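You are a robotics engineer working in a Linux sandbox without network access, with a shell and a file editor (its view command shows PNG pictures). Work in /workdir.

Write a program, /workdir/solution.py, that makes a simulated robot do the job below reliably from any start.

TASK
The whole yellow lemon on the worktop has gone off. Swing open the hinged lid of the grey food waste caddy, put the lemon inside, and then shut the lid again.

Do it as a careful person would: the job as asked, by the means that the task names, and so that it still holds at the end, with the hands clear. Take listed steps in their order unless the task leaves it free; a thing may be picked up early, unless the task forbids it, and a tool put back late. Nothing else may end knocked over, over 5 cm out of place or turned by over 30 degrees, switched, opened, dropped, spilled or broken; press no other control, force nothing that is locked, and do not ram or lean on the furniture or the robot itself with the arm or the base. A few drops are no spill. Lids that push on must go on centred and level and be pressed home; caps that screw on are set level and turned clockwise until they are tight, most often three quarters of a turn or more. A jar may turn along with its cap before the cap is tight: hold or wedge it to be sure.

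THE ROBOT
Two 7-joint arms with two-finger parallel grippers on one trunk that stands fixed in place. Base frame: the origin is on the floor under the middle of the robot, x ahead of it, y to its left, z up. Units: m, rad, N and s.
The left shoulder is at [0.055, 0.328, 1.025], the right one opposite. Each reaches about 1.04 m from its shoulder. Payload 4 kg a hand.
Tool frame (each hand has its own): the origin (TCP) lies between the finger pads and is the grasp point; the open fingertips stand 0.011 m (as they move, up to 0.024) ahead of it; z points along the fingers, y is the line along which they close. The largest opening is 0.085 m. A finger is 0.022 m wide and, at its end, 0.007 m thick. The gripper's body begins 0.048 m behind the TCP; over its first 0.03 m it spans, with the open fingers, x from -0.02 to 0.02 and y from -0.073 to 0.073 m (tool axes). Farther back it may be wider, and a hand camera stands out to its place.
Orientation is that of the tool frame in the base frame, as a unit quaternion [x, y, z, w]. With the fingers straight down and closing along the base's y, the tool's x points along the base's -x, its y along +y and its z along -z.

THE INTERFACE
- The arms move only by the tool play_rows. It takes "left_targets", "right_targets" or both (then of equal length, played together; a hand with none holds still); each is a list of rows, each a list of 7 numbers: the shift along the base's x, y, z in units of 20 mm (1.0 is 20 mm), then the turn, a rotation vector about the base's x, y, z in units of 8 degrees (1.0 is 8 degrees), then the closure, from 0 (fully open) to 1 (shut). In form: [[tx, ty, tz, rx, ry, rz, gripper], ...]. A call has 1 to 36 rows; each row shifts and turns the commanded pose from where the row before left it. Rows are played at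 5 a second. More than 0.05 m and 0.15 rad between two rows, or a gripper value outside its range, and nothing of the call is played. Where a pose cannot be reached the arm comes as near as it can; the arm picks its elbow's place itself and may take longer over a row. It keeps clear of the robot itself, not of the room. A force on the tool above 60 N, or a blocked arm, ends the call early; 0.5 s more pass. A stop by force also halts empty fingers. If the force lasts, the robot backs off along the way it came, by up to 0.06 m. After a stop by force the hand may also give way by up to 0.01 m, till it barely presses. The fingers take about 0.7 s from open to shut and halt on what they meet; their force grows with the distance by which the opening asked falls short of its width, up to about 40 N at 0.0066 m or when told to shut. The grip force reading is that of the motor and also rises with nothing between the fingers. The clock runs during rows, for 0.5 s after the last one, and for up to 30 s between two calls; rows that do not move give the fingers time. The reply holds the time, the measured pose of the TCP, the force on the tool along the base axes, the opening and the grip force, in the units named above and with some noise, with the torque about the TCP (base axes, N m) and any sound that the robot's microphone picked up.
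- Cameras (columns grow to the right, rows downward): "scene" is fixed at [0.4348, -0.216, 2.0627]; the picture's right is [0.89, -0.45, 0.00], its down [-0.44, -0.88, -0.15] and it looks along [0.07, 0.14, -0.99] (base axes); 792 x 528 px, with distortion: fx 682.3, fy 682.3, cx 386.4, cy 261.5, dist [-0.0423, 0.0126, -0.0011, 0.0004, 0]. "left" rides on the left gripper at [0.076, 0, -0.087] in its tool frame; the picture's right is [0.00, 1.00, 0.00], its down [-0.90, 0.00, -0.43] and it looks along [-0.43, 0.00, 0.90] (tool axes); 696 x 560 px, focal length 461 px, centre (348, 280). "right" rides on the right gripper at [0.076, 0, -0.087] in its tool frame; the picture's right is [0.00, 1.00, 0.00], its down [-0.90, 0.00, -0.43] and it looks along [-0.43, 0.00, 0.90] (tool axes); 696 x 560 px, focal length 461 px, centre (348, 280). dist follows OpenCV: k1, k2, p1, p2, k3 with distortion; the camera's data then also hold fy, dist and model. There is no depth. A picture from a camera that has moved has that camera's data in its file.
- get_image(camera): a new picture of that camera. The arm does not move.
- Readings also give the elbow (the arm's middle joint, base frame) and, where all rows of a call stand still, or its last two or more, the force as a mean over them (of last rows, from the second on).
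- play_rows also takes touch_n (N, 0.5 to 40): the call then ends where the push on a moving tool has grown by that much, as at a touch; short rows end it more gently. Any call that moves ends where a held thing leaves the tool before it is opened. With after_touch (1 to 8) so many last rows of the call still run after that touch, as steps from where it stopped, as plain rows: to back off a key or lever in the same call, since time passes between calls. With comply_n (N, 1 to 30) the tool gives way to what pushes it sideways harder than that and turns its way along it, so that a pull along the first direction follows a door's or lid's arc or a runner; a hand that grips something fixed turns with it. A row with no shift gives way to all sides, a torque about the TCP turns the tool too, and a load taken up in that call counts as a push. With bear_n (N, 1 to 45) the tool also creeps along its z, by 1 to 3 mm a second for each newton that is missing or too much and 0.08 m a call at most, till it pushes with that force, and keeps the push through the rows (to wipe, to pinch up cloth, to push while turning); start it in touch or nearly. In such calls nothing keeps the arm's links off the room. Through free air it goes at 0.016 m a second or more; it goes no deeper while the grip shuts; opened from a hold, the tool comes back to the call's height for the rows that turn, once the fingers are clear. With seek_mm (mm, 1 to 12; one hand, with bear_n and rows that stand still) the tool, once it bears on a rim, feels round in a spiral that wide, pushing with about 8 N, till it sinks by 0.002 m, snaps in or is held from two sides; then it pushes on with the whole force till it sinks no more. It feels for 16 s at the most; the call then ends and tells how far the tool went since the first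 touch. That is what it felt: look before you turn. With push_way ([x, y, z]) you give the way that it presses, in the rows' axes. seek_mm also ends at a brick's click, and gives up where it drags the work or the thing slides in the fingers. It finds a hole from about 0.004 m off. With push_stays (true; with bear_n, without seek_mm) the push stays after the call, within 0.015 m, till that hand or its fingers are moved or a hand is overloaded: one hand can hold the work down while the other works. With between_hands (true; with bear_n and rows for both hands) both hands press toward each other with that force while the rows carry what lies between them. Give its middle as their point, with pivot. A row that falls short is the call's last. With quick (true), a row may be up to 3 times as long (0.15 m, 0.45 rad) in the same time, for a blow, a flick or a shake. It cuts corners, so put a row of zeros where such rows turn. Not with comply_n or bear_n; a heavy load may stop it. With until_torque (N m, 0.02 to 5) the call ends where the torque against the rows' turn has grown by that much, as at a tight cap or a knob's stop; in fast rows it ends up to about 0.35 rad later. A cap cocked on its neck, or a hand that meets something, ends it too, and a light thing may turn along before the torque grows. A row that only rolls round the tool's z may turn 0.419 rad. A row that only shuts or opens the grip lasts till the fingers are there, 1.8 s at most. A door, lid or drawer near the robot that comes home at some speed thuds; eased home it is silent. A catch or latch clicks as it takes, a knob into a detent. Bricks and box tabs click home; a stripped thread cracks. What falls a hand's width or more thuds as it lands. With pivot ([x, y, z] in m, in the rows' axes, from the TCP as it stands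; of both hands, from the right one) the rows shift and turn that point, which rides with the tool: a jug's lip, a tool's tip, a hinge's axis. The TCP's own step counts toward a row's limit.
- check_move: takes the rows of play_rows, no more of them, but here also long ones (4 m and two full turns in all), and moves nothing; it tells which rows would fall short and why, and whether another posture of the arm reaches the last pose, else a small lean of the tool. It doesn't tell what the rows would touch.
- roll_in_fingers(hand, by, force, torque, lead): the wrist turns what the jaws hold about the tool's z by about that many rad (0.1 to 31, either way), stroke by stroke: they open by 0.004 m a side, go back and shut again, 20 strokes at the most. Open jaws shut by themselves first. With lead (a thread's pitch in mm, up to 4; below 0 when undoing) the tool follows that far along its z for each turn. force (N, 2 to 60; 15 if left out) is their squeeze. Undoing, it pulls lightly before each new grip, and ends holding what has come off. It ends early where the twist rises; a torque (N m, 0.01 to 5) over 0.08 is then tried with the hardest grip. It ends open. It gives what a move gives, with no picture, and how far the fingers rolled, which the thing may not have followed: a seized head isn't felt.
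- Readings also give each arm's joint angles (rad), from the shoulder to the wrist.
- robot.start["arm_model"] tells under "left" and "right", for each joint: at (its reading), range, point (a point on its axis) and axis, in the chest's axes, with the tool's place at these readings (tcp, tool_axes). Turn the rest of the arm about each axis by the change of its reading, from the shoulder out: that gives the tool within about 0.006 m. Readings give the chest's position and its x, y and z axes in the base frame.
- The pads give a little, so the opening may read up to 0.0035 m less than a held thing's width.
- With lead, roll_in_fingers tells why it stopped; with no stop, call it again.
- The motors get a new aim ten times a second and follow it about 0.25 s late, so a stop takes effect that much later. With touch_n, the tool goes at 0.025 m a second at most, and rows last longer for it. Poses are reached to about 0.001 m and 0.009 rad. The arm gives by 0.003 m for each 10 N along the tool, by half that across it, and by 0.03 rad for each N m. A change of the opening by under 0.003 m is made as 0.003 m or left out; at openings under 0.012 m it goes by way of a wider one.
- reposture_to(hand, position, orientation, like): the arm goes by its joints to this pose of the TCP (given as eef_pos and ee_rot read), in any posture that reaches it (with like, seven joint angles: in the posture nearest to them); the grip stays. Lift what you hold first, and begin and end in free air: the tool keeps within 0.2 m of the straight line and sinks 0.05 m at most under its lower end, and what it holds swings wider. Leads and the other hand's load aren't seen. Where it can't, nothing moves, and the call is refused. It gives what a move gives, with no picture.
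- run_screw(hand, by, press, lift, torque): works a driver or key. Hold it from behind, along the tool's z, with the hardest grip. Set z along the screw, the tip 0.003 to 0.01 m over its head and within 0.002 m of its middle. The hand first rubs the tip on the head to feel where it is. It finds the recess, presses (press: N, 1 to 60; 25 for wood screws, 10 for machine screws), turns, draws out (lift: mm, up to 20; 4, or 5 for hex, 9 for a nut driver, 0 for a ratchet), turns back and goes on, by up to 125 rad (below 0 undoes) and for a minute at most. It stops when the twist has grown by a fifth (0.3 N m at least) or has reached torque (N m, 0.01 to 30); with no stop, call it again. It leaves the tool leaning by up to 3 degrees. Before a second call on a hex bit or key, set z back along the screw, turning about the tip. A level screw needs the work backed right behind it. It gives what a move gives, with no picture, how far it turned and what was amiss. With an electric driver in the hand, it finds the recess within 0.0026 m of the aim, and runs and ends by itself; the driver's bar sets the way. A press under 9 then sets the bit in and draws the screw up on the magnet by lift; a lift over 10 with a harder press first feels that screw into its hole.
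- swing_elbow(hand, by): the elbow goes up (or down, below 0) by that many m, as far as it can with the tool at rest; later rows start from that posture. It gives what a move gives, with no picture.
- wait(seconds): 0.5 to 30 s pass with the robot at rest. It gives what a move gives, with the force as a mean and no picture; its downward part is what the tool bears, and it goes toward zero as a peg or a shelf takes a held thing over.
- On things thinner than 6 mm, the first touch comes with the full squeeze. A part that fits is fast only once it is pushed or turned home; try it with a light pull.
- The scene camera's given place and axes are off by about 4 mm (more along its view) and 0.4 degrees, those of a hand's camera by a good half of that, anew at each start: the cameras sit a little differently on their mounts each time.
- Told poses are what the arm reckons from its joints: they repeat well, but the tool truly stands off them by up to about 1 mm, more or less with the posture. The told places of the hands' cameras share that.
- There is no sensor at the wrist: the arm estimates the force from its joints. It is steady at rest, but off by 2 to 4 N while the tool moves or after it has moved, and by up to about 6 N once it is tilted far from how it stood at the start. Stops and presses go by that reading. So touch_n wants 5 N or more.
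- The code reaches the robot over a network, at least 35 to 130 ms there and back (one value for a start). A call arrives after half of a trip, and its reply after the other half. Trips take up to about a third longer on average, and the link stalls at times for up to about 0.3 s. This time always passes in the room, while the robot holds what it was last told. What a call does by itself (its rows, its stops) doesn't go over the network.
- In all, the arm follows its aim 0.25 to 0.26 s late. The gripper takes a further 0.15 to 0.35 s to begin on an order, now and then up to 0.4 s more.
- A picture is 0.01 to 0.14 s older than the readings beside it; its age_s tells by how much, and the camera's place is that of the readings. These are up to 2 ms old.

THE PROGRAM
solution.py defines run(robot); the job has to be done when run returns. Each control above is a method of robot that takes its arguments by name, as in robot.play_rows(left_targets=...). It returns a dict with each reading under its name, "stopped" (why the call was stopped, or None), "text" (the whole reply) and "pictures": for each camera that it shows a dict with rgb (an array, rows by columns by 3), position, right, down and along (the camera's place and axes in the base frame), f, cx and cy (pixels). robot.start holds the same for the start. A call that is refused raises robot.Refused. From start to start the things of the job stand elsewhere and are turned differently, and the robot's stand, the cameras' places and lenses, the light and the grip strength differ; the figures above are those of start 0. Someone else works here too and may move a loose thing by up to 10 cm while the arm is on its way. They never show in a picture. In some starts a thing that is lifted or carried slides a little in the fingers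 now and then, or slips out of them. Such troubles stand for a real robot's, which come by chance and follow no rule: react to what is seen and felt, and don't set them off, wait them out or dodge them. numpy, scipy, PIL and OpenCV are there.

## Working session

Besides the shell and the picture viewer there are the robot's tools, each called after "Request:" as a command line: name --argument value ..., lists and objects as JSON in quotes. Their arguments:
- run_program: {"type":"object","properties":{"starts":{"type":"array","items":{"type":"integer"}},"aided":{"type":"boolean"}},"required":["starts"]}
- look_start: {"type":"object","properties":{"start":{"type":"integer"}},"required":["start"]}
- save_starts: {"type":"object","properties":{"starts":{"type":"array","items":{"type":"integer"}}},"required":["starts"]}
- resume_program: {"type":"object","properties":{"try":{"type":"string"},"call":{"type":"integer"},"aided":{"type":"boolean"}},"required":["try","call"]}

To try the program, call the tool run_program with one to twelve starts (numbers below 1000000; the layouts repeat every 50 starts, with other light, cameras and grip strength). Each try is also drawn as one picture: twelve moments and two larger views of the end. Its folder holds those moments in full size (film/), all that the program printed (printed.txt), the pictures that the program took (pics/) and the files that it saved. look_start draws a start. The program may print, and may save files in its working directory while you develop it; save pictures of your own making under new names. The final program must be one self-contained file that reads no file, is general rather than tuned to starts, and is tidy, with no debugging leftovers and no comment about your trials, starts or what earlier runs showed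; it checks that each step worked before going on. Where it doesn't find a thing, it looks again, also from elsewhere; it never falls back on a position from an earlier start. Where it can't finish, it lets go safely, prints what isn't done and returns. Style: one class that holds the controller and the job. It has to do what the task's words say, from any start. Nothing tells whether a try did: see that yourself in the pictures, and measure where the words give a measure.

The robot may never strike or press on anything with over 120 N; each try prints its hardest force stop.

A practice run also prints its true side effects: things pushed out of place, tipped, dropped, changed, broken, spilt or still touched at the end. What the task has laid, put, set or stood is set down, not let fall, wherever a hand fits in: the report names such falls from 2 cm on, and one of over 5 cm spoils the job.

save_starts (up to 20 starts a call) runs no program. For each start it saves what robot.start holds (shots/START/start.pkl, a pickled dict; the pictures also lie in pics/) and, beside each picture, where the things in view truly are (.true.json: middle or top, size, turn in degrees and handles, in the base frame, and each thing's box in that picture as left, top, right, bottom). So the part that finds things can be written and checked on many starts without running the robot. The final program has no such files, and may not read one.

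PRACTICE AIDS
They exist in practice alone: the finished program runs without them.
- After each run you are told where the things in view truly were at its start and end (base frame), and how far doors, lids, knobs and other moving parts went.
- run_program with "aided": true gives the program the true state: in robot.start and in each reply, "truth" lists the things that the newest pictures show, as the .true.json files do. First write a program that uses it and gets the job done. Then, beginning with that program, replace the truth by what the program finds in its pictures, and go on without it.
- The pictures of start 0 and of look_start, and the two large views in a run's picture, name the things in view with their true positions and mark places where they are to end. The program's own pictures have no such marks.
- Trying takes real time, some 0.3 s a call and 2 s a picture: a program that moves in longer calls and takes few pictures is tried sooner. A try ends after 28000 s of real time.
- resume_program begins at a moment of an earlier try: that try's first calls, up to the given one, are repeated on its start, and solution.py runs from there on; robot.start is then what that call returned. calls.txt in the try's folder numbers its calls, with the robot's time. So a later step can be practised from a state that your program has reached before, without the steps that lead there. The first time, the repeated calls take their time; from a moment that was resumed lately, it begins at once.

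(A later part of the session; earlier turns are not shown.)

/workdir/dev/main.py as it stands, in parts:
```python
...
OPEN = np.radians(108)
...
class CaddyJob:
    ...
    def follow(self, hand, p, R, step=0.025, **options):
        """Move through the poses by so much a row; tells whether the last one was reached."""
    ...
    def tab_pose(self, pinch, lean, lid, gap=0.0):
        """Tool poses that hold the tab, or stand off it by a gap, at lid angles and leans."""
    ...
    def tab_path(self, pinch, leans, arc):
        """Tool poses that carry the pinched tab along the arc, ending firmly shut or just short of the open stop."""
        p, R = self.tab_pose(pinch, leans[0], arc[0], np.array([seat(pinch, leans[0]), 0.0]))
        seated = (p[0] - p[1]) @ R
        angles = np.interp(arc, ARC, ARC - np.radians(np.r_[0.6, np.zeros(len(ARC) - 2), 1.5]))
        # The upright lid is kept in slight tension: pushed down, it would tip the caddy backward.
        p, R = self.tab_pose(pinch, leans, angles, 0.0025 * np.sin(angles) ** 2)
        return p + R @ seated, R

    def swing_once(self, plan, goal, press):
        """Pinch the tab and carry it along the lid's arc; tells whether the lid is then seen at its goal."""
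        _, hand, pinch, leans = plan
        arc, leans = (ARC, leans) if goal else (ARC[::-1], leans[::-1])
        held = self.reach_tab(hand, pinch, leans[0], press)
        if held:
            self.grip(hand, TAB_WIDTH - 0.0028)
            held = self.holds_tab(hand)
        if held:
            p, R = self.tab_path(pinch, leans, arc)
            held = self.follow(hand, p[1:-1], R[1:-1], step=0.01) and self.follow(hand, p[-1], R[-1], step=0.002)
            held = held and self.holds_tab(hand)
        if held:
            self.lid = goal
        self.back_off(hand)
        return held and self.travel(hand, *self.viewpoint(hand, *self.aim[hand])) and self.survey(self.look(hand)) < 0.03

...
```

```bash
cd /workdir; cat dev/log.py; for s in 3 8 29; do echo == $s; grep -E 'SWING|##|!!|False|plan 106|plan  -0.6|plan  90' runs/019_start$s/log.txt | cut -c1-140 | head -24; done
```

```text
import pickle, time as _time
np.set_printoptions(precision=3, suppress=True, linewidth=200)
_print = print
_log = open('log.txt', 'w')
def print(*a):
    _print(*a, file=_log, flush=True)
    if isinstance(a[0], str) and a[0].startswith(('Done', 'Not done', 'END')): _print(*a)
class Logged(CaddyJob):
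    truth = {}
    views = []
    def t(s): return '%5.1f' % s.state['time_s']
    def true_caddy(s):
        c, l = s.truth.get('food waste caddy'), s.truth.get('food waste caddy lid')
        return None if not (c and l) else (np.array(c['centre']), np.radians(c['yaw'] - 90), l['now'], np.array(l['handles'][0]))
    def err(s):
        t = s.true_caddy()
        if t is None or s.caddy is None: return ''
        o, A = frames(s.caddy); L = A @ turn(1, -s.lid)
        return 'true %s lid %.0f xy err %s tab err(u,s,n) %s' % (t[0][:2], t[2], np.round((o - t[0])[:2] * 1000), np.round((o + A @ HINGE + L @ [.1965, 0, .004] - t[3]) @ L * 1000, 1))
    def look(s, camera):
        v = super().look(camera)
        for t in s.state.get('truth') or []: s.truth[t['name']] = t
        s.views.append(dict(view=dict(v), camera=camera, caddy=s.caddy, lid=s.lid, truth=dict(s.truth), why=__import__('inspect').stack()[1].function, t=s.state['time_s']))
        s.last = v
        return v
    def note(s, hand, reply):
        aim = s.aim[hand]; ok = super().note(hand, reply)
        if not ok or np.linalg.norm(s.pose(hand)[0] - aim[0]) > .003: print(s.t(), '  !!' if not ok else '  ..', hand, reply['stopped'], [(k, reply[k]) for k in reply if not k.startswith(('left_', 'right_', 'chest', 'time', 'text', 'pict', 'truth', 'stopped'))], s.state[hand + '_wrist_force'], (s.pose(hand)[0] - aim[0]) * 1000, '%.3f' % Rotation.from_matrix(s.pose(hand)[1] @ aim[1].T).magnitude(), s.state[hand + '_joint angles'])
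        for l in reply['text'].split('\n'):
            if 'sound' in l or 'thud' in l or 'heard' in l: print(s.t(), '  ##', l)
        return ok
    def survey(s, view):
        r = super().survey(view)
        print(s.t(), 'survey %.4f score %.2f' % (r, fit_caddy([s.last], s.caddy, s.lid, 0.0001, (1.2,))[0]), s.err()); return r
    def confirm(s, views):
        r = super().confirm(views)
        print(s.t(), 'confirm', r, 'score %.2f' % fit_caddy(views[-1:], s.caddy, s.lid, 0.0005, (1.2,))[0], s.err()); return r
    def find_caddy(s):
        super().find_caddy(); print(s.t(), 'find_caddy', s.caddy, '%.0f' % np.degrees(s.lid), s.err())
    def sees_lemon_inside(s, view):
        r = super().sees_lemon_inside(view); print(s.t(), 'inside', r, s.truth.get('lemon', {}).get('centre')); return r
    def spot_lemon(s, view):
        r = super().spot_lemon(view); t = s.truth.get('lemon')
        print(s.t(), 'lemon', r and (r[0], round(float(r[1]), 2)), t and t['centre'], '' if r else yellow_blobs(s.last, .929)); return r
    def grip(s, hand, o):
        super().grip(hand, o)
        if o < .08: print(s.t(), 'grip', hand, '%.4f' % o, s.width(hand), s.state[hand + '_grasp_force'], s.state[hand + '_wrist_force'])
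    def raise_elbow(s, hand):
        e = lambda: np.linalg.norm(elbow_at(hand, joints_for(hand, *s.aim[hand])) - s.state[hand + '_elbow']); a = e()
        super().raise_elbow(hand)
        print(s.t(), 'at', hand, s.pose(hand)[0], 'elbow off %.3f -> %.3f' % (a, e()), np.round(s.state[hand + '_joint angles'], 2))
    def swing_once(s, plan, goal, press):
        print(s.t(), 'SWING %.1f' % plan[0], plan[1], np.array(plan[2]), np.degrees(plan[3][::4])); r = super().swing_once(plan, goal, press); print(s.t(), 'swing', r); return r
    def pick_lemon(s, hand, lemon):
        r = super().pick_lemon(hand, lemon); print(s.t(), 'PICK', hand, r, s.width(hand)); return r
    def put_in(s, hand):
        r = super().put_in(hand); print(s.t(), 'PUT', hand, r, s.truth.get('lemon', {}).get('centre'), s.err()); return r
    def back_off(s, hand):
        print(s.t(), 'back_off', s.width(hand), s.state[hand + '_wrist_force'], s.state[hand + '_joint angles']); super().back_off(hand)
    def hand_over(s, hand):
        print(s.t(), 'HANDOVER'); super().hand_over(hand)
    def set_down(s, hand, floor, o):
        a = s.pose(hand)[0]; super().set_down(hand, floor, o); print(s.t(), 'set_down', a, s.pose(hand)[0], 'tilt %.0f' % np.degrees(np.arccos(-s.pose(hand)[1][2, 2])))
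def run(robot):
    j = Logged(robot); j.views = []; j.truth = {}
    try: j.run()
    finally:
        for v in j.views: v['view'].pop('gradients', None)
        pickle.dump(j.views, open('views.pkl', 'wb'))
        print('END', j.t(), 'cpu %.0f' % _time.process_time())
== 3
 21.5 SWING 1.8 right [ 0.009  0.    -1.   ] [ -60.  -100.  -137.5 -170. ] squeeze 0.006
 54.0 plan  90.0 lid  90.5 caddy d [-0.  1.  1.] yaw 0.0 tilt 0 tab in tool [-10.6   1.5  12.2] w 0.07 19.2 F [ 4.835 -0.486 -4.313] T [-0.0
 58.8 plan 106.5 lid 101.2 caddy d [-16.   1.   0.] yaw 0.0 tilt 0 tab in tool [-11.2   1.3  11.8] w 0.07 18.4 F [3.07  2.322 1.294] T [-0.1
 68.4 SWING 1.7 right [ 0.009  0.    -1.   ] [ -60.  -100.  -137.5 -170. ] squeeze 0.006
 84.5 plan  90.0 lid  91.2 caddy d [ 0. -0.  1.] yaw 0.0 tilt 1 tab in tool [-7.3  1.2 15.3] w 0.07 18.8 F [ 1.065  0.165 -5.201] T [-0.023 
102.3   ## heard: thud
102.3 plan  -0.6 lid  -0.0 caddy d [-0.  1.  0.] yaw -1.0 tilt 0 tab in tool [-6.9  0.9 15.2] w 0.07 19.0 F [1.552 2.146 1.099] T [-0.273  0
109.2 SWING 4.5 right [ 0.009  0.    -1.   ] [ -45.   -90.  -130.  -167.5] squeeze 0.006
135.8 plan  90.0 lid  89.7 caddy d [4. 1. 0.] yaw 0.0 tilt 0 tab in tool [-11.1   1.6  16. ] w 0.07 18.8 F [ 2.773  0.058 -0.19 ] T [-0.051 
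140.6 plan 106.5 lid 106.5 caddy d [ 3. -0.  0.] yaw 0.0 tilt 0 tab in tool [-12.1   1.5  16.9] w 0.07 18.7 F [2.146 1.107 1.709] T [-0.108 
148.8 SWING 4.5 right [ 0.009  0.    -1.   ] [ -45.   -90.  -130.  -167.5] squeeze 0.006
165.2 plan  90.0 lid  91.0 caddy d [-0.  0.  1.] yaw 0.0 tilt 1 tab in tool [-8.8  1.5 14.2] w 0.07 18.3 F [ 1.835 -0.819 -4.296] T [-0.416 
183.0 plan  -0.6 lid  -0.0 caddy d [-3. -2. -0.] yaw 0.0 tilt 0 tab in tool [-8.8  0.3 17.5] w 0.07 19.1 F [ 3.575 -0.291  8.608] T [-0.508 
== 8
 20.4 SWING 1.4 right [ 0.009  0.    -1.   ] [ -65. -105. -140. -175.] squeeze 0.006
 51.9 plan  90.0 lid  90.8 caddy d [-1. -2.  1.] yaw 0.0 tilt 1 tab in tool [-8.8  0.2 11.3] w 0.07 19.9 F [ 0.194  0.571 -2.999] T [ 0.527 
 56.6 plan 106.5 lid 100.8 caddy d [-19.  -0.   0.] yaw 0.0 tilt 0 tab in tool [-8.1  0.3 11.1] w 0.07 19.6 F [-1.291 -1.559  4.   ] T [ 0.6
 65.4 SWING 1.6 right [ 0.009  0.    -1.   ] [ -65.  -105.  -137.5 -175. ] squeeze 0.006
 80.9 plan  90.0 lid  91.0 caddy d [-1.  0.  1.] yaw 0.0 tilt 1 tab in tool [-7.3 -0.  14.6] w 0.07 21.2 F [-0.854 -0.01  -0.2  ] T [ 0.357 
 97.8 plan  -0.6 lid   0.2 caddy d [2. 2. 2.] yaw -1.0 tilt 1 tab in tool [-6.5  0.3 14.6] w 0.07 20.8 F [ 0.924 -0.976  1.798] T [ 0.384 -0
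104.0 SWING 4.5 right [ 0.009  0.    -1.   ] [ -45.  -90. -130. -170.] squeeze 0.006
130.1 plan  90.0 lid  89.3 caddy d [3. 1. 0.] yaw -1.0 tilt 0 tab in tool [-9.9  0.2 14.4] w 0.07 19.7 F [1.731 0.449 3.308] T [ 0.344 -0.13
134.8 plan 106.5 lid 106.1 caddy d [ 3. -0.  0.] yaw 0.0 tilt 0 tab in tool [-10.1   0.3  14.6] w 0.07 19.7 F [-0.899  0.186  4.097] T [ 0.3
142.4 SWING 4.5 right [ 0.009  0.    -1.   ] [ -45.  -90. -130. -170.] squeeze 0.006
158.1 plan  90.0 lid  91.1 caddy d [ 1. -0.  1.] yaw 0.0 tilt 1 tab in tool [-7.3  0.3 14.3] w 0.07 20.1 F [ 0.34  -1.169 -1.602] T [ 0.301 
175.2 plan  -0.6 lid  -0.0 caddy d [ 2. -2.  2.] yaw 0.0 tilt 2 tab in tool [-6.6 -0.2 16.8] w 0.07 20.4 F [1.72  1.312 4.6  ] T [ 0.003 -0.
== 29
 20.4 SWING 0.9 right [0.009 0.    1.   ] [ -72.5 -112.5 -152.5 -187.5] squeeze 0.006
 58.2 plan  90.0 lid  91.2 caddy d [1. 1. 1.] yaw -1.0 tilt 1 tab in tool [ 7.9  0.2 11.3] w 0.0698 18.5 F [-0.457 -0.728 -1.601] T [ 0.582 
 62.9 plan 106.5 lid 103.4 caddy d [-12.   3.   0.] yaw 0.0 tilt 0 tab in tool [ 8.3  0.4 11.8] w 0.0698 18.2 F [-0.595 -0.904  2.099] T [ 0
 71.7 SWING 0.9 right [0.009 0.    1.   ] [ -75. -115. -155. -190.] squeeze 0.006
 88.7 plan  90.0 lid  91.2 caddy d [-1.  1.  1.] yaw 0.0 tilt 1 tab in tool [ 8.2 -0.1 14.7] w 0.0698 18.3 F [-0.484  0.126 -1.3  ] T [ 0.47
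106.6 plan  -0.6 lid  -0.0 caddy d [-1. -2.  1.] yaw 0.0 tilt 1 tab in tool [ 6.   0.1 15.4] w 0.0698 18.0 F [-0.022 -1.525  1.698] T [ 0.58
114.2 SWING 4.4 right [ 0.009  0.    -1.   ] [ -45.   -92.5 -132.5 -172.5] squeeze 0.006
146.1 plan  90.0 lid  81.9 caddy d [-6. -2.  5.] yaw -1.0 tilt 4 tab in tool [-13.2   0.5  15.3] w 0.0698 17.6 F [ 0.436 -1.876  3.499] T [ 
151.0   !! right stopped in row 13 (right hand): the held thing left the tool; the commanded pose is now the measured one [("right joints al
151.0 plan 106.5 lid 106.3 caddy d [ 2. -1. -0.] yaw -1.0 tilt 1 tab in tool [-13.1   4.2  16.3] w 0.0677 0.3 F [-2.293 -1.799  1.997] T [ 0
163.8 SWING 4.4 right [ 0.009  0.    -1.   ] [ -45.   -92.5 -132.5 -172.5] squeeze 0.006
186.6 plan  90.0 lid  91.1 caddy d [-2.  1.  0.] yaw -1.0 tilt 1 tab in tool [-8.1 -0.6 14.4] w 0.0698 17.1 F [ 1.216 -0.766 -3.202] T [ 0.3
204.3 plan  -0.6 lid  -0.0 caddy d [-5. -1. -0.] yaw -1.0 tilt 1 tab in tool [-7.2  0.3 17. ] w 0.0698 17.0 F [ 1.79  -0.874  6.498] T [ 0.3
```

```bash
cd /workdir; python - <<'E'
s=open('dev/main.py').read()
s=s.replace("p, R = self.tab_pose(pinch, leans, angles, 0.0025 * np.sin(angles) ** 2)","p, R = self.tab_pose(pinch, leans, angles, np.interp(angles, [0, 1.45, OPEN], [0, 0.002, 0.0008]))")
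s=s.replace("self.follow(hand, p[-1], R[-1], step=0.002)\n            held = held and","self.follow(hand, p[-1], R[-1], step=0.001)\n            held = held and")
open('dev/main.py','w').write(s)
E
grep -n "0.0008\|step=0.001" dev/main.py; cat dev/main.py dev/log.py > solution.py; python -c "import solution"; rm -f log.txt
```

```text
796:        p, R = self.tab_pose(pinch, leans, angles, np.interp(angles, [0, 1.45, OPEN], [0, 0.002, 0.0008]))
809:            held = self.follow(hand, p[1:-1], R[1:-1], step=0.01) and self.follow(hand, p[-1], R[-1], step=0.001)
```

Request:
run_program --starts '[1,14,5,6,9,11,12,13,15,17,19,21]' --aided true

```text
start 1: the program ran to its end; ended at 179 s after 65 calls; force stops 0; side effects: none; picture: runs/020_start1/film.png
truly, at the start (base frame, m): food waste caddy lid middle [0.71, -0.321, 1.095], turned to -0.0 degrees (shut 0.0, open 108.0); lemon middle [0.617, 0.178, 0.928]; food waste caddy middle [0.71, -0.32, 0.994], turned 7.0 degrees; food waste caddy handle middle [0.698, -0.227, 1.053], turned to -94.0 degrees (shut -94.0, open 94.0)
truly, at the end (base frame, m): food waste caddy lid middle [0.705, -0.306, 1.095], turned to -0.0 degrees (shut 0.0, open 108.0); lemon middle [0.716, -0.317, 0.932]
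truly, parts that move: food waste caddy lid turns from 0 (shut) to 108 (open) degrees: -0 at the start, -0 to 108 on the way, -0 at the end; food waste caddy handle turns from -94 (shut) to 94 (open) degrees: -94 at the start, -94 to -94 on the way, -94 at the end; spray rocker turns from 12 (shut) to 0 (open) degrees: 0 at the start, 0 to 0 on the way, 0 at the end; spray head slides from 0 (shut) to 150 (open) mm: -0 at the start, -0 to -0 on the way, -0 at the end; pause button slides from 3 (shut) to 0 (open) mm: -0 at the start, -0 to -0 on the way, -0 at the end
Done: the lemon lies in the caddy and the lid is shut.
END 179.4 cpu 10

start 14: the program ran to its end; ended at 161 s after 60 calls; force stops 0; side effects: none; picture: runs/020_start14/film.png
truly, at the start (base frame, m): food waste caddy lid middle [0.557, -0.277, 1.095], turned to -0.0 degrees (shut 0.0, open 108.0); lemon middle [0.528, 0.035, 0.928]; food waste caddy middle [0.557, -0.276, 0.994], turned -1.0 degrees; food waste caddy handle middle [0.558, -0.182, 1.053], turned to -94.0 degrees (shut -94.0, open 94.0)
truly, at the end (base frame, m): food waste caddy lid middle [0.558, -0.258, 1.095], turned to -0.0 degrees (shut 0.0, open 108.0); lemon middle [0.558, -0.247, 0.932]; food waste caddy middle [0.558, -0.257, 0.994], turned -1.0 degrees
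truly, parts that move: food waste caddy lid turns from 0 (shut) to 108 (open) degrees: -0 at the start, -0 to 108 on the way, -0 at the end; food waste caddy handle turns from -94 (shut) to 94 (open) degrees: -94 at the start, -94 to -94 on the way, -94 at the end; pause button slides from 3 (shut) to 0 (open) mm: -0 at the start, -0 to -0 on the way, -0 at the end; spray rocker turns from 12 (shut) to 0 (open) degrees: 0 at the start, 0 to 0 on the way, 0 at the end
Done: the lemon lies in the caddy and the lid is shut.
END 160.7 cpu 10

start 5: the program ran to its end; ended at 167 s after 59 calls; force stops 0; side effects: none; picture: runs/020_start5/film.png
truly, at the start (base frame, m): food waste caddy lid middle [0.584, -0.307, 1.095], turned to -0.0 degrees (shut 0.0, open 108.0); lemon middle [0.538, 0.221, 0.928]; food waste caddy middle [0.583, -0.306, 0.994], turned 31.0 degrees; food waste caddy handle middle [0.534, -0.226, 1.053], turned to -94.0 degrees (shut -94.0, open 94.0)
truly, at the end (base frame, m): food waste caddy lid middle [0.576, -0.293, 1.095], turned to -0.0 degrees (shut 0.0, open 108.0); lemon middle [0.547, -0.306, 0.932]; food waste caddy middle [0.575, -0.292, 0.994], turned 31.0 degrees
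truly, parts that move: food waste caddy lid turns from 0 (shut) to 108 (open) degrees: -0 at the start, -0 to 108 on the way, -0 at the end; food waste caddy handle turns from -94 (shut) to 94 (open) degrees: -94 at the start, -94 to -94 on the way, -94 at the end
Done: the lemon lies in the caddy and the lid is shut.
END 167.3 cpu 10

start 6: the program ran to its end; ended at 172 s after 62 calls; force stops 0; side effects: none; picture: runs/020_start6/film.png
truly, at the start (base frame, m): food waste caddy lid middle [0.606, -0.361, 1.095], turned to -0.0 degrees (shut 0.0, open 108.0); lemon middle [0.601, 0.109, 0.928]; food waste caddy middle [0.607, -0.362, 0.994], turned -127.0 degrees; food waste caddy handle middle [0.682, -0.418, 1.053], turned to -94.0 degrees (shut -94.0, open 94.0)
truly, at the end (base frame, m): food waste caddy lid middle [0.612, -0.366, 1.095], turned to -0.0 degrees (shut 0.0, open 108.0); lemon middle [0.612, -0.37, 0.932]
truly, parts that move: food waste caddy lid turns from 0 (shut) to 108 (open) degrees: -0 at the start, -0 to 108 on the way, -0 at the end; food waste caddy handle turns from -94 (shut) to 94 (open) degrees: -94 at the start, -94 to -94 on the way, -94 at the end; spray head slides from 0 (shut) to 150 (open) mm: -0 at the start, -0 to -0 on the way, -0 at the end
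Done: the lemon lies in the caddy and the lid is shut.
END 172.5 cpu 10

start 9: the program ran to its end; ended at 171 s after 64 calls; force stops 0; side effects: none; picture: runs/020_start9/film.png
truly, at the start (base frame, m): food waste caddy lid middle [0.672, -0.411, 1.096], turned to -0.0 degrees (shut 0.0, open 108.0); lemon middle [0.632, 0.069, 0.928]; food waste caddy middle [0.673, -0.41, 0.995], turned 7.0 degrees
truly, at the end (base frame, m): food waste caddy lid middle [0.671, -0.397, 1.095], turned to -0.0 degrees (shut 0.0, open 108.0); lemon middle [0.703, -0.37, 0.932]; food waste caddy middle [0.67, -0.396, 0.994], turned 7.0 degrees
truly, parts that move: food waste caddy lid turns from 0 (shut) to 108 (open) degrees: -0 at the start, -0 to 108 on the way, -0 at the end; food waste caddy handle turns from -94 (shut) to 94 (open) degrees: -94 at the start, -94 to -94 on the way, -94 at the end; strainer knob slides from 0 (shut) to 4 (open) mm: 0 at the start, 0 to 0 on the way, 0 at the end
Done: the lemon lies in the caddy and the lid is shut.
END 170.9 cpu 10

start 11: the program ran to its end; ended at 366 s after 145 calls; force stops 0; side effects: none; picture: runs/020_start11/film.png
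truly, at the start (base frame, m): food waste caddy lid middle [0.568, -0.121, 1.095], turned to -0.0 degrees (shut 0.0, open 108.0); lemon middle [0.607, 0.331, 0.928]; food waste caddy middle [0.569, -0.12, 0.994], turned -49.0 degrees; food waste caddy handle middle [0.64, -0.059, 1.053], turned to -94.0 degrees (shut -94.0, open 94.0)
truly, at the end (base frame, m): food waste caddy lid middle [0.579, -0.109, 1.095], turned to -0.0 degrees (shut 0.0, open 108.0); lemon middle [0.587, -0.109, 0.932]; food waste caddy middle [0.58, -0.108, 0.994], turned -47.0 degrees
truly, parts that move: food waste caddy lid turns from 0 (shut) to 108 (open) degrees: -0 at the start, -0 to 108 on the way, -0 at the end; food waste caddy handle turns from -94 (shut) to 94 (open) degrees: -94 at the start, -94 to -94 on the way, -94 at the end; pause button slides from 3 (shut) to 0 (open) mm: -0 at the start, -0 to -0 on the way, -0 at the end; spray rocker turns from 12 (shut) to 0 (open) degrees: 0 at the start, 0 to 0 on the way, 0 at the end; spray head slides from 0 (shut) to 150 (open) mm: -0 at the start, -0 to -0 on the way, -0 at the end; tap spout turns from -29 (shut) to 75 (open) degrees: -29.3 at the start, -29.3 to -29.3 on the way, -29.3 at the end; toaster browning dial turns from 0 (shut) to 250 (open) degrees: 100 at the start, 100 to 100 on the way, 100 at the end; strainer knob slides from 0 (shut) to 4 (open) mm: 0 at the start, 0 to 0 on the way, 0 at the end
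Done: the lemon lies in the caddy and the lid is shut.
END 365.5 cpu 35

start 12: the program ran to its end; ended at 201 s after 74 calls; force stops 0; side effects: none; picture: runs/020_start12/film.png
truly, at the start (base frame, m): food waste caddy lid middle [0.586, -0.25, 1.095], turned to -0.0 degrees (shut 0.0, open 108.0); lemon middle [0.492, 0.137, 0.928]; food waste caddy middle [0.586, -0.249, 0.994], turned 28.0 degrees; food waste caddy handle middle [0.541, -0.167, 1.053], turned to -94.0 degrees (shut -94.0, open 94.0)
truly, at the end (base frame, m): food waste caddy lid middle [0.575, -0.234, 1.095], turned to -0.0 degrees (shut 0.0, open 108.0); lemon middle [0.563, -0.234, 0.932]; food waste caddy middle [0.574, -0.233, 0.994], turned 28.0 degrees
truly, parts that move: food waste caddy lid turns from 0 (shut) to 108 (open) degrees: -0 at the start, -0 to 108 on the way, -0 at the end; food waste caddy handle turns from -94 (shut) to 94 (open) degrees: -94 at the start, -94 to -94 on the way, -94 at the end; spray head slides from 0 (shut) to 150 (open) mm: -0 at the start, -0 to -0 on the way, -0 at the end
Done: the lemon lies in the caddy and the lid is shut.
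END 201.1 cpu 14

start 13: the program ran to its end; ended at 164 s after 60 calls; force stops 0; side effects: none; picture: runs/020_start13/film.png
truly, at the start (base frame, m): food waste caddy lid middle [0.633, -0.195, 1.095], turned to -0.0 degrees (shut 0.0, open 108.0); lemon middle [0.651, 0.268, 0.928]; food waste caddy middle [0.632, -0.196, 0.994], turned 138.0 degrees; food waste caddy handle middle [0.569, -0.265, 1.053], turned to -94.0 degrees (shut -94.0, open 94.0)
truly, at the end (base frame, m): food waste caddy lid middle [0.626, -0.205, 1.095], turned to -0.0 degrees (shut 0.0, open 108.0); lemon middle [0.659, -0.223, 0.932]; food waste caddy middle [0.625, -0.206, 0.994], turned 138.0 degrees
truly, parts that move: food waste caddy lid turns from 0 (shut) to 108 (open) degrees: -0 at the start, -0 to 108 on the way, -0 at the end; food waste caddy handle turns from -94 (shut) to 94 (open) degrees: -94 at the start, -94 to -94 on the way, -94 at the end; strainer knob slides from 0 (shut) to 4 (open) mm: 0 at the start, 0 to 0 on the way, 0 at the end
Done: the lemon lies in the caddy and the lid is shut.
END 163.9 cpu 10

start 15: the program ran to its end; ended at 178 s after 64 calls; force stops 0; side effects: none; picture: runs/020_start15/film.png
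truly, at the start (base frame, m): food waste caddy lid middle [0.555, -0.265, 1.095], turned to -0.0 degrees (shut 0.0, open 108.0); lemon middle [0.503, 0.32, 0.928]; food waste caddy middle [0.555, -0.264, 0.994], turned 22.0 degrees; food waste caddy handle middle [0.519, -0.177, 1.053], turned to -94.0 degrees (shut -94.0, open 94.0)
truly, at the end (base frame, m): food waste caddy lid middle [0.546, -0.246, 1.095], turned to -0.0 degrees (shut 0.0, open 108.0); lemon middle [0.55, -0.255, 0.932]; food waste caddy middle [0.546, -0.245, 0.994], turned 21.0 degrees
truly, parts that move: food waste caddy lid turns from 0 (shut) to 108 (open) degrees: -0 at the start, -0 to 108 on the way, -0 at the end; food waste caddy handle turns from -94 (shut) to 94 (open) degrees: -94 at the start, -94 to -94 on the way, -94 at the end
Done: the lemon lies in the caddy and the lid is shut.
END 178.2 cpu 10

start 17: the program ran to its end; ended at 167 s after 58 calls; force stops 0; side effects: none; picture: runs/020_start17/film.png
truly, at the start (base frame, m): food waste caddy lid middle [0.645, -0.15, 1.095], turned to -0.0 degrees (shut 0.0, open 108.0); lemon middle [0.619, 0.309, 0.928]; food waste caddy middle [0.644, -0.15, 0.994], turned 78.0 degrees; food waste caddy handle middle [0.553, -0.13, 1.053], turned to -94.0 degrees (shut -94.0, open 94.0)
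truly, at the end (base frame, m): food waste caddy lid middle [0.635, -0.147, 1.095], turned to -0.0 degrees (shut 0.0, open 108.0); lemon middle [0.66, -0.155, 0.932]; food waste caddy middle [0.634, -0.147, 0.994], turned 77.0 degrees
truly, parts that move: food waste caddy lid turns from 0 (shut) to 108 (open) degrees: -0 at the start, -0 to 108 on the way, -0 at the end; food waste caddy handle turns from -94 (shut) to 94 (open) degrees: -94 at the start, -94 to -94 on the way, -94 at the end; spray head slides from 0 (shut) to 150 (open) mm: -0 at the start, -0 to -0 on the way, -0 at the end
Done: the lemon lies in the caddy and the lid is shut.
END 166.8 cpu 10

start 19: the program ran to its end; ended at 177 s after 63 calls; force stops 0; side effects: none; picture: runs/020_start19/film.png
truly, at the start (base frame, m): food waste caddy lid middle [0.58, -0.259, 1.095], turned to -0.0 degrees (shut 0.0, open 108.0); lemon middle [0.506, 0.17, 0.928]; food waste caddy middle [0.58, -0.258, 0.994], turned 16.0 degrees; food waste caddy handle middle [0.554, -0.168, 1.053], turned to -94.0 degrees (shut -94.0, open 94.0)
truly, at the end (base frame, m): food waste caddy lid middle [0.573, -0.249, 1.095], turned to -0.0 degrees (shut 0.0, open 108.0); lemon middle [0.544, -0.239, 0.932]; food waste caddy middle [0.573, -0.248, 0.994], turned 14.0 degrees
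truly, parts that move: food waste caddy lid turns from 0 (shut) to 108 (open) degrees: -0 at the start, -0 to 108 on the way, -0 at the end; food waste caddy handle turns from -94 (shut) to 94 (open) degrees: -94 at the start, -94 to -94 on the way, -94 at the end
Done: the lemon lies in the caddy and the lid is shut.
END 176.7 cpu 9

start 21: the program ran to its end; ended at 167 s after 59 calls; force stops 0; side effects: none; picture: runs/020_start21/film.png
truly, at the start (base frame, m): food waste caddy lid middle [0.641, -0.155, 1.095], turned to -0.0 degrees (shut 0.0, open 108.0); lemon middle [0.689, 0.331, 0.928]; food waste caddy middle [0.64, -0.154, 0.994], turned 48.0 degrees; food waste caddy handle middle [0.571, -0.091, 1.053], turned to -94.0 degrees (shut -94.0, open 94.0)
truly, at the end (base frame, m): food waste caddy lid middle [0.64, -0.155, 1.095], turned to -0.0 degrees (shut 0.0, open 108.0); lemon middle [0.606, -0.168, 0.932]; food waste caddy middle [0.639, -0.154, 0.994], turned 47.0 degrees
truly, parts that move: food waste caddy lid turns from 0 (shut) to 108 (open) degrees: -0 at the start, -0 to 108 on the way, -0 at the end; food waste caddy handle turns from -94 (shut) to 94 (open) degrees: -94 at the start, -94 to -94 on the way, -94 at the end; spray rocker turns from 12 (shut) to 0 (open) degrees: 0 at the start, 0 to 0 on the way, 0 at the end; spray head slides from 0 (shut) to 150 (open) mm: -0 at the start, -0 to -0 on the way, -0 at the end; pause button slides from 3 (shut) to 0 (open) mm: -0 at the start, -0 to -0 on the way, -0 at the end; strainer knob slides from 0 (shut) to 4 (open) mm: 0 at the start, 0 to 0 on the way, 0 at the end
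Done: the lemon lies in the caddy and the lid is shut.
END 166.6 cpu 10
```

```bash
cd /workdir; grep -vE '^ *[0-9.]+ at ' runs/020_start11/log.txt | cut -c1-230; for s in 1 14 5 6 9 12 13 15 17 19 21; do echo == $s; grep -E '!!|##|False|HANDOVER|inf ' runs/020_start$s/log.txt | grep -v 'inside False' | cut -c1-200; done
```

```text
 20.2 find_caddy [ 0.563 -0.119  0.899  3.871 -0.     0.001] 0 true [ 0.569 -0.12 ] lid -0 xy err [-6.  1.] tab err(u,s,n) [ 4.3 -3.5 -0.5]
 20.2 SWING 1.4 right [ 0.009  0.    -1.   ] [ -62.5 -102.5 -142.5 -177.5]
 28.4 survey 0.0074 score 0.53 true [ 0.569 -0.12 ] lid -0 xy err [1. 2.] tab err(u,s,n) [-1.4 -0.6  0.5]
 30.1 confirm True score 0.58 true [ 0.569 -0.12 ] lid -0 xy err [1. 2.] tab err(u,s,n) [-1.9 -0.5  1.1]
 32.3 confirm True score 0.55 true [ 0.569 -0.12 ] lid -0 xy err [1. 2.] tab err(u,s,n) [-2.  -0.5  1. ]
 42.1 grip right 0.0672 0.0699 5.2 [-0.4, 0.1, 1.2]
 42.1 back_off 0.0699 [-0.4, 0.1, 1.2] [-0.227, -0.054, -0.04, 2.288, -1.534, 0.773, 2.053]
 47.4 swing False
 52.8 find_caddy [ 0.565 -0.117  0.899  3.865  0.001  0.001] 0 true [ 0.571 -0.119] lid -0 xy err [-6.  2.] tab err(u,s,n) [ 3.3 -3.7 -0.7]
 52.8 SWING 1.4 right [0.009 0.    1.   ] [ -62.5 -102.5 -142.5 -177.5]
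 61.2 survey 0.0084 score 0.56 true [ 0.571 -0.119] lid -0 xy err [2. 4.] tab err(u,s,n) [-4.6 -0.4  0.2]
 63.8 confirm True score 0.45 true [ 0.571 -0.119] lid -0 xy err [1. 3.] tab err(u,s,n) [-3.9 -0.6  0.5]
 65.9 confirm True score 0.52 true [ 0.571 -0.119] lid -0 xy err [0. 1.] tab err(u,s,n) [ 0.2 -0.3 -0.6]
 75.8 grip right 0.0672 0.0699 5.9 [-0.3, -1.4, 2.4]
 75.8 back_off 0.0699 [-0.3, -1.4, 2.4] [-0.351, -0.049, -0.159, 2.304, -1.58, 0.782, -1.051]
 81.2 swing False
 86.8 find_caddy [ 0.566 -0.117  0.899  3.856  0.    -0.   ] 0 true [ 0.572 -0.119] lid -0 xy err [-6.  2.] tab err(u,s,n) [ 3.2 -4.9 -0.6]
 86.8 SWING 1.4 right [ 0.009  0.    -1.   ] [ -62.5 -102.5 -142.5 -177.5]
 94.3 survey 0.0075 score 0.54 true [ 0.572 -0.119] lid -0 xy err [2. 2.] tab err(u,s,n) [-2.9 -0.5  0.4]
 96.1 confirm True score 0.58 true [ 0.572 -0.119] lid -0 xy err [1. 2.] tab err(u,s,n) [-2.4 -1.   0.9]
 98.2 confirm True score 0.55 true [ 0.572 -0.119] lid -0 xy err [1. 3.] tab err(u,s,n) [-2.4 -0.9  0.6]
108.3 grip right 0.0672 0.0699 4.7 [-0.5, -1.6, 2.7]
108.3 back_off 0.0699 [-0.5, -1.6, 2.7] [-0.105, -0.051, 0.065, 2.286, -1.541, 0.756, 2.049]
113.4 swing False
118.7 find_caddy [ 0.568 -0.115  0.899  3.862  0.     0.001] 0 true [ 0.573 -0.117] lid -0 xy err [-5.  2.] tab err(u,s,n) [ 3.7 -4.2 -0.5]
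118.7 SWING 1.4 right [0.009 0.    1.   ] [ -62.5 -102.5 -142.5 -177.5]
127.4 survey 0.0077 score 0.57 true [ 0.573 -0.117] lid -0 xy err [2. 3.] tab err(u,s,n) [-3.4 -0.1  0.6]
130.1 confirm True score 0.45 true [ 0.573 -0.117] lid -0 xy err [2. 3.] tab err(u,s,n) [-3.6 -0.1  0.6]
132.3 confirm True score 0.52 true [ 0.573 -0.117] lid -0 xy err [2. 3.] tab err(u,s,n) [-1.8 -0.2 -0.8]
137.6 grip right 0.0672 0.0699 5.4 [0.0, -1.6, 0.7]
137.6 back_off 0.0699 [0.0, -1.6, 0.7] [-0.271, -0.037, -0.091, 2.286, -1.564, 0.773, -1.065]
142.9 swing False
148.4 find_caddy [ 0.569 -0.113  0.899  3.88   0.001  0.001] 0 true [ 0.574 -0.115] lid -0 xy err [-5.  2.] tab err(u,s,n) [ 3.1 -3.8 -0.6]
148.4 SWING 1.3 right [0.009 0.    1.   ] [ -65. -105. -145. -180.]
156.9 survey 0.0076 score 0.56 true [ 0.574 -0.115] lid -0 xy err [2. 3.] tab err(u,s,n) [-3.3 -0.7  0.8]
159.5 confirm True score 0.49 true [ 0.574 -0.115] lid -0 xy err [3. 5.] tab err(u,s,n) [-3.8 -1.  -0.4]
161.7 confirm True score 0.58 true [ 0.574 -0.115] lid -0 xy err [3. 4.] tab err(u,s,n) [-3.4 -0.6  0.2]
171.6 grip right 0.0672 0.0699 4.7 [-1.0, -1.3, 2.7]
171.6 back_off 0.0699 [-1.0, -1.3, 2.7] [-0.227, -0.014, -0.038, 2.309, -1.642, 0.806, -0.97]
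176.9 swing False
182.4 find_caddy [ 0.571 -0.11   0.899  3.88   0.     0.001] 0 true [ 0.577 -0.112] lid -0 xy err [-6.  2.] tab err(u,s,n) [ 4.1 -4.3 -0.6]
182.4 SWING 1.3 right [0.009 0.    1.   ] [ -65. -105. -145. -180.]
191.0 survey 0.0081 score 0.56 true [ 0.577 -0.112] lid -0 xy err [2. 3.] tab err(u,s,n) [-3.  -0.4  0.7]
193.5 confirm True score 0.46 true [ 0.577 -0.112] lid -0 xy err [3. 4.] tab err(u,s,n) [-3.5  0.1 -0.9]
195.7 confirm True score 0.59 true [ 0.577 -0.112] lid -0 xy err [0. 2.] tab err(u,s,n) [ 0.  -0.3 -0.3]
202.2 grip right 0.0672 0.0699 18.9 [0.6, -1.7, 1.9]
215.4   .. right None [("right joints allow a turn about the tool's z of", [1.222, -6.283])] [0.5, -1.2, -1.1] [-0.943 -2.118  2.151] 0.008 [0.14, 0.265, -0.173, 1.489, -1.243, 0.421, -1.765]
215.4 back_off 0.0699 [0.5, -1.2, -1.1] [0.14, 0.265, -0.173, 1.489, -1.243, 0.421, -1.765]
219.1   .. right None [("right joints allow a turn about the tool's z of", [1.222, -6.283])] [1.1, 0.5, 0.3] [-0.562 -2.403  1.948] 0.004 [0.126, 0.201, -0.143, 1.513, -1.194, 0.473, -1.82]
223.4 survey 0.0026 score 0.60 true [ 0.581 -0.11 ] lid 108 xy err [-1.  0.] tab err(u,s,n) [-0.8  0.4  0.6]
223.4 swing True
230.2 inside False [0.607, 0.331, 0.928]
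230.2 lemon (array([0.599, 0.328, 0.929]), -1.67) [0.607, 0.331, 0.928] 
240.2 lemon (array([0.607, 0.327, 0.929]), -1.67) [0.607, 0.331, 0.928] 
241.8 lemon (array([0.607, 0.327, 0.929]), -1.68) [0.607, 0.331, 0.928] 
247.6 grip left 0.0000 0.0528 19.8 [-0.4, -1.2, 2.1]
249.4 PICK left True 0.0528
254.6 survey 0.0024 score 0.64 true [ 0.581 -0.11 ] lid 108 xy err [1. 0.] tab err(u,s,n) [-0.1  0.  -0.4]
268.8 grip left 0.0720 0.0716 0.0 [-0.8, -0.8, -0.5]
268.8 set_down [ 0.586 -0.11   0.954] [ 0.586 -0.111  0.938] tilt 8
275.4 inside True [0.587, -0.111, 0.932]
275.4 PUT left True [0.587, -0.111, 0.932] true [ 0.581 -0.11 ] lid 108 xy err [1. 0.] tab err(u,s,n) [-0.1  0.  -0.4]
275.4 SWING 1.2 right [0.009 0.    1.   ] [ -65. -105. -145. -180.]
291.1 survey 0.0030 score 0.58 true [ 0.581 -0.11 ] lid 108 xy err [-2.  0.] tab err(u,s,n) [-1.2 -0.2 -0.4]
295.0 confirm True score 0.52 true [ 0.581 -0.11 ] lid 108 xy err [-2.  0.] tab err(u,s,n) [-1.2 -0.5 -0.7]
297.0 confirm True score 0.48 true [ 0.581 -0.11 ] lid 108 xy err [-2.  0.] tab err(u,s,n) [-1.4 -0.4 -0.3]
302.4 grip right 0.0672 0.0699 4.8 [0.8, -0.5, 0.7]
302.4 back_off 0.0699 [0.8, -0.5, 0.7] [0.169, 0.297, -0.154, 1.426, -1.089, 0.443, -1.916]
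307.7 swing False
316.8 find_caddy [ 0.574 -0.11   0.9    3.88   0.002 -0.001] 108 true [ 0.581 -0.11 ] lid 108 xy err [-7.  0.] tab err(u,s,n) [-2.2 -5.  -5.3]
316.8 SWING 1.3 right [0.009 0.    1.   ] [ -65. -105. -145. -180.]
325.3 survey 0.0061 score 0.58 true [ 0.581 -0.11 ] lid 108 xy err [-1. -0.] tab err(u,s,n) [-0.9 -0.5  0. ]
329.1 confirm True score 0.53 true [ 0.581 -0.11 ] lid 108 xy err [-1. -0.] tab err(u,s,n) [-0.8 -0.3 -0.5]
331.1 confirm True score 0.50 true [ 0.581 -0.11 ] lid 108 xy err [-1. -0.] tab err(u,s,n) [-0.7 -0.3 -0.5]
337.1 grip right 0.0672 0.0699 19.6 [1.2, -1.4, 0.3]
351.8 back_off 0.0699 [1.5, 0.0, 0.9] [-0.469, 0.012, -0.274, 2.311, -1.663, 0.822, -0.923]
358.8 survey 0.0039 score 0.58 true [ 0.58  -0.108] lid -0 xy err [0. 1.] tab err(u,s,n) [-0.2 -0.4  0.4]
358.8 swing True
Done: the lemon lies in the caddy and the lid is shut.
END 365.5 cpu 35
== 1
== 14
== 5
== 6
== 9
== 12
 84.3   !! right None [('right hand out of reach, approached as far as the arm can', 'row 13 (row 13: joint 1 at its end (1 is at the shoulder); short by 0.014 m and 0.035 rad)'), ("right joints allow
 85.3   !! right None [('right hand out of reach, approached as far as the arm can', 'row 1')] [-0.5, -0.7, -0.4] [ 0.  -0.4  0.5] 0.005 [3.058, -0.538, 1.696, 0.74, 0.784, 1.614, 0.417]
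 86.2   !! right None [('right hand out of reach, approached as far as the arm can', 'row 1 (row 1: joint 1 at its end (1 is at the shoulder); short by 0.021 m and 0.052 rad)'), ("right joints allow a
 87.2   !! right None [('right hand out of reach, approached as far as the arm can', 'row 1')] [-1.3, 0.0, -0.5] [-0.2  0.   0.3] 0.002 [3.058, -0.541, 1.695, 0.745, 0.784, 1.607, 0.419]
 88.1   !! right None [('right hand out of reach, approached as far as the arm can', 'row 1 (row 1: joint 1 at its end (1 is at the shoulder); short by 0.02 m and 0.052 rad)'), ("right joints allow a 
 89.0   !! right None [('right hand out of reach, approached as far as the arm can', 'row 1')] [-0.8, 0.6, 1.2] [-0.2  0.   0.1] 0.000 [3.06, -0.543, 1.695, 0.754, 0.785, 1.602, 0.412]
 89.0 PICK right False 0.0852
== 13
== 15
== 17
== 19
== 21
```

View /workdir/runs/020_start11/film.png

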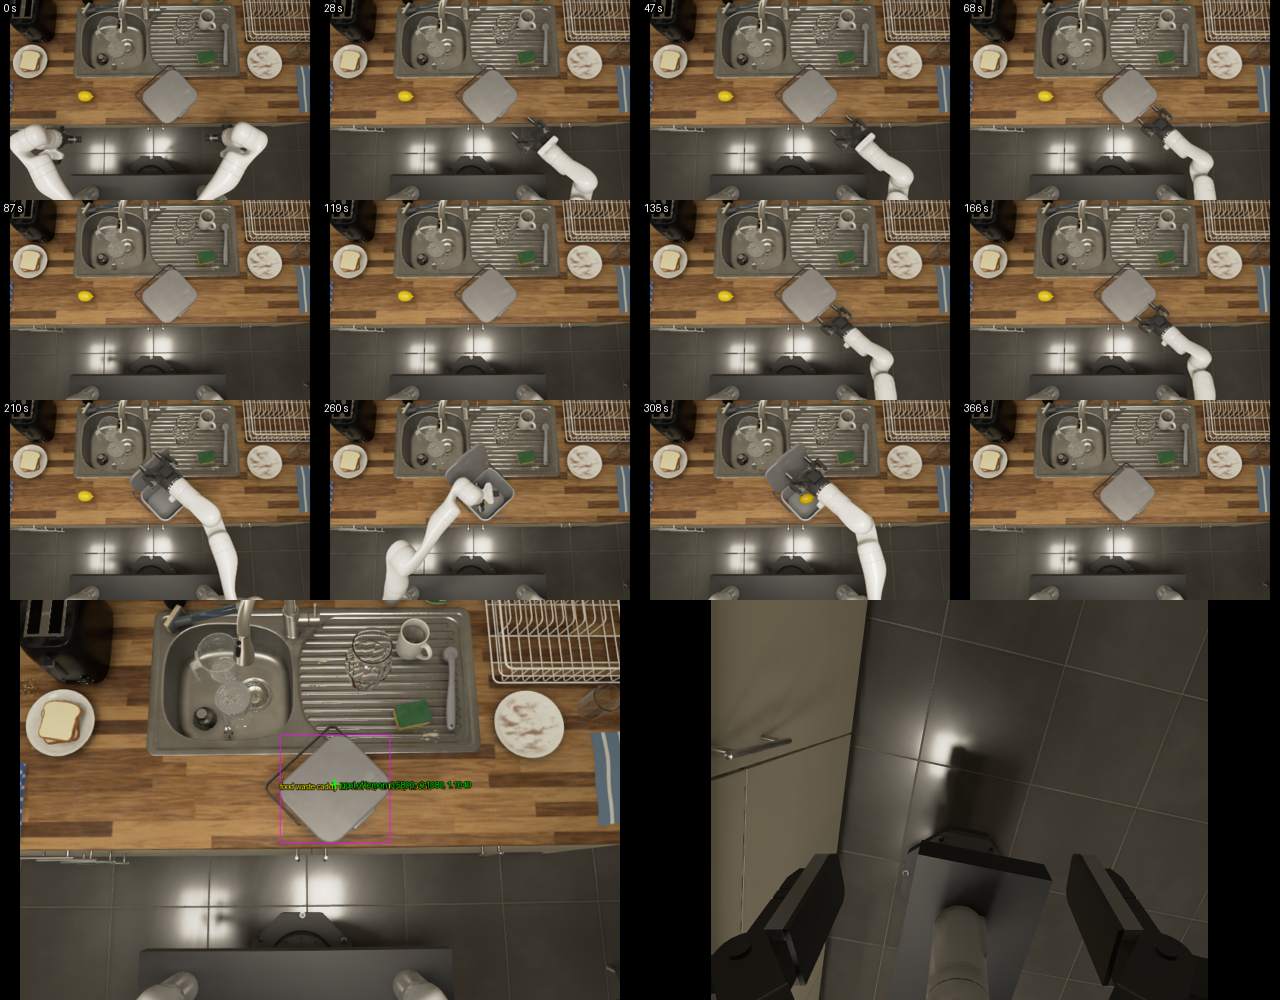

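```bash
cd /workdir; sed -n 1,30p runs/020_start11/calls.txt | cut -c1-200; grep -h 'grip right 0.0672\|grip left 0.0672' runs/020_start*/log.txt | awk '{print $5,$6}' | tr '\n' ';'; echo; grep -vE '^ *[0-9.]+ xat ' runs/020_start12/log.txt | cut -c1-330 | sed -n 12,40p
```

```text
1 1.8 s play_rows
2 10.3 s reposture_to
3 11.8 s play_rows
4 20.2 s reposture_to
5 20.4 s get_image
6 28.4 s play_rows
7 28.5 s get_image
8 30.1 s play_rows
9 30.2 s get_image
10 32.3 s play_rows
11 32.4 s get_image
12 34.5 s play_rows
13 36.1 s play_rows
14 42.1 s play_rows
15 43.9 s play_rows
16 46.0 s play_rows
17 47.4 s play_rows
18 52.8 s play_rows
19 52.9 s get_image
20 61.2 s play_rows
21 61.4 s get_image
22 63.8 s play_rows
23 63.9 s get_image
24 65.9 s play_rows
25 66.0 s get_image
26 68.1 s play_rows
27 69.7 s play_rows
28 75.8 s play_rows
29 77.8 s play_rows
30 79.8 s play_rows
0.0696 16.2;0.0696 15.8;0.0699 5.2;0.0699 5.9;0.0699 4.7;0.0699 5.4;0.0699 4.7;0.0699 18.9;0.0699 4.8;0.0699 19.6;0.0699 18.9;0.0699 19.9;0.0699 17.0;0.0699 17.4;0.07 19.6;0.07 19.5;0.0699 19.5;0.0699 19.3;0.07 18.1;0.07 19.2;0.0694 17.8;0.0694 16.3;0.07 18.2;0.07 18.6;0.0699 16.2;0.0699 16.4;0.0699 18.0;0.0699 17.3;0.0705 17.4;0.0705 17.7;
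 61.1 swing True
 74.0 at right [ 0.138 -0.678  1.178] elbow off 0.243 -> 0.057 [ 0.18 -0.15  1.35  1.47  0.17  1.57 -0.16]
 74.0 inside False [0.492, 0.137, 0.928]
 74.0 lemon (array([0.495, 0.141, 0.929]), -1.34) [0.492, 0.137, 0.928] 
 84.3   !! right None [('right hand out of reach, approached as far as the arm can', 'row 13 (row 13: joint 1 at its end (1 is at the shoulder); short by 0.014 m and 0.035 rad)'), ("right joints allow a turn about the tool's z of", [3.491, -2.618])] [-0.4, -0.9, -0.3] [  64.161 -159.275  281.086] 0.735 [3.06, -0.539, 1.696, 0.74
 85.3   !! right None [('right hand out of reach, approached as far as the arm can', 'row 1')] [-0.5, -0.7, -0.4] [ 0.  -0.4  0.5] 0.005 [3.058, -0.538, 1.696, 0.74, 0.784, 1.614, 0.417]
 85.3 at right [ 0.556 -0.023  1.322] elbow off 0.117 -> 0.118 [ 3.06 -0.54  1.7   0.74  0.78  1.61  0.42]
 86.2   !! right None [('right hand out of reach, approached as far as the arm can', 'row 1 (row 1: joint 1 at its end (1 is at the shoulder); short by 0.021 m and 0.052 rad)'), ("right joints allow a turn about the tool's z of", [3.491, -2.618])] [-1.3, 0.2, -0.4] [  63.861 -156.475  279.386] 0.731 [3.058, -0.541, 1.695, 0.745,
 87.2   !! right None [('right hand out of reach, approached as far as the arm can', 'row 1')] [-1.3, 0.0, -0.5] [-0.2  0.   0.3] 0.002 [3.058, -0.541, 1.695, 0.745, 0.784, 1.607, 0.419]
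 87.2 at right [ 0.555 -0.02   1.321] elbow off 0.118 -> 0.119 [ 3.06 -0.54  1.7   0.74  0.78  1.61  0.42]
 88.1   !! right None [('right hand out of reach, approached as far as the arm can', 'row 1 (row 1: joint 1 at its end (1 is at the shoulder); short by 0.02 m and 0.052 rad)'), ("right joints allow a turn about the tool's z of", [3.491, -2.618])] [-0.7, 0.6, 1.2] [  63.861 -154.575  277.486] 0.731 [3.06, -0.543, 1.695, 0.754, 0.
 89.0   !! right None [('right hand out of reach, approached as far as the arm can', 'row 1')] [-0.8, 0.6, 1.2] [-0.2  0.   0.1] 0.000 [3.06, -0.543, 1.695, 0.754, 0.785, 1.602, 0.412]
 89.0 at right [ 0.555 -0.018  1.318] elbow off 0.119 -> 0.119 [ 3.06 -0.54  1.7   0.75  0.78  1.6   0.41]
 89.0 PICK right False 0.0852
 99.9 at right [ 0.138 -0.677  1.177] elbow off 0.181 -> 0.057 [ 0.13 -0.15  1.31  1.48  0.16  1.56 -0.15]
 99.9 find_caddy [ 0.58  -0.228  0.9    5.218 -0.003 -0.003] 108 true [ 0.574 -0.231] lid 108 xy err [6. 3.] tab err(u,s,n) [-1.1  5.   1.4]
 99.9 inside False [0.492, 0.137, 0.928]
 99.9 lemon (array([0.495, 0.141, 0.929]), -1.34) [0.492, 0.137, 0.928] 
117.2 at right [0.491 0.137 1.041] elbow off 0.085 -> 0.082 [ 1.09  0.86  0.88  0.72 -0.66  1.68 -1.89]
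117.2 lemon (array([0.491, 0.136, 0.929]), -1.34) [0.492, 0.137, 0.928] 
120.4 at right [0.49  0.137 0.992] elbow off 0.083 -> 0.031 [ 0.94  0.88  0.36  0.69 -0.28  1.61 -2.05]
120.4 lemon (array([0.491, 0.135, 0.929]), -1.34) [0.492, 0.137, 0.928] 
126.6 grip right 0.0000 0.0525 23.6 [-0.9, 1.7, 1.8]
128.5 PICK right True 0.0519
136.2 at right [ 0.552 -0.254  1.16 ] elbow off 0.016 -> 0.016 [ 0.27  0.44  0.24  0.93 -0.11  1.75 -0.22]
136.2 survey 0.0070 score 0.51 true [ 0.574 -0.231] lid 108 xy err [-0.  1.] tab err(u,s,n) [0.3 1.  0.7]
149.7 grip right 0.0720 0.072 0.1 [-1.3, -0.5, 0.4]
149.7 set_down [ 0.563 -0.232  0.955] [ 0.563 -0.232  0.938] tilt 1
155.8 inside True [0.563, -0.232, 0.932]
```

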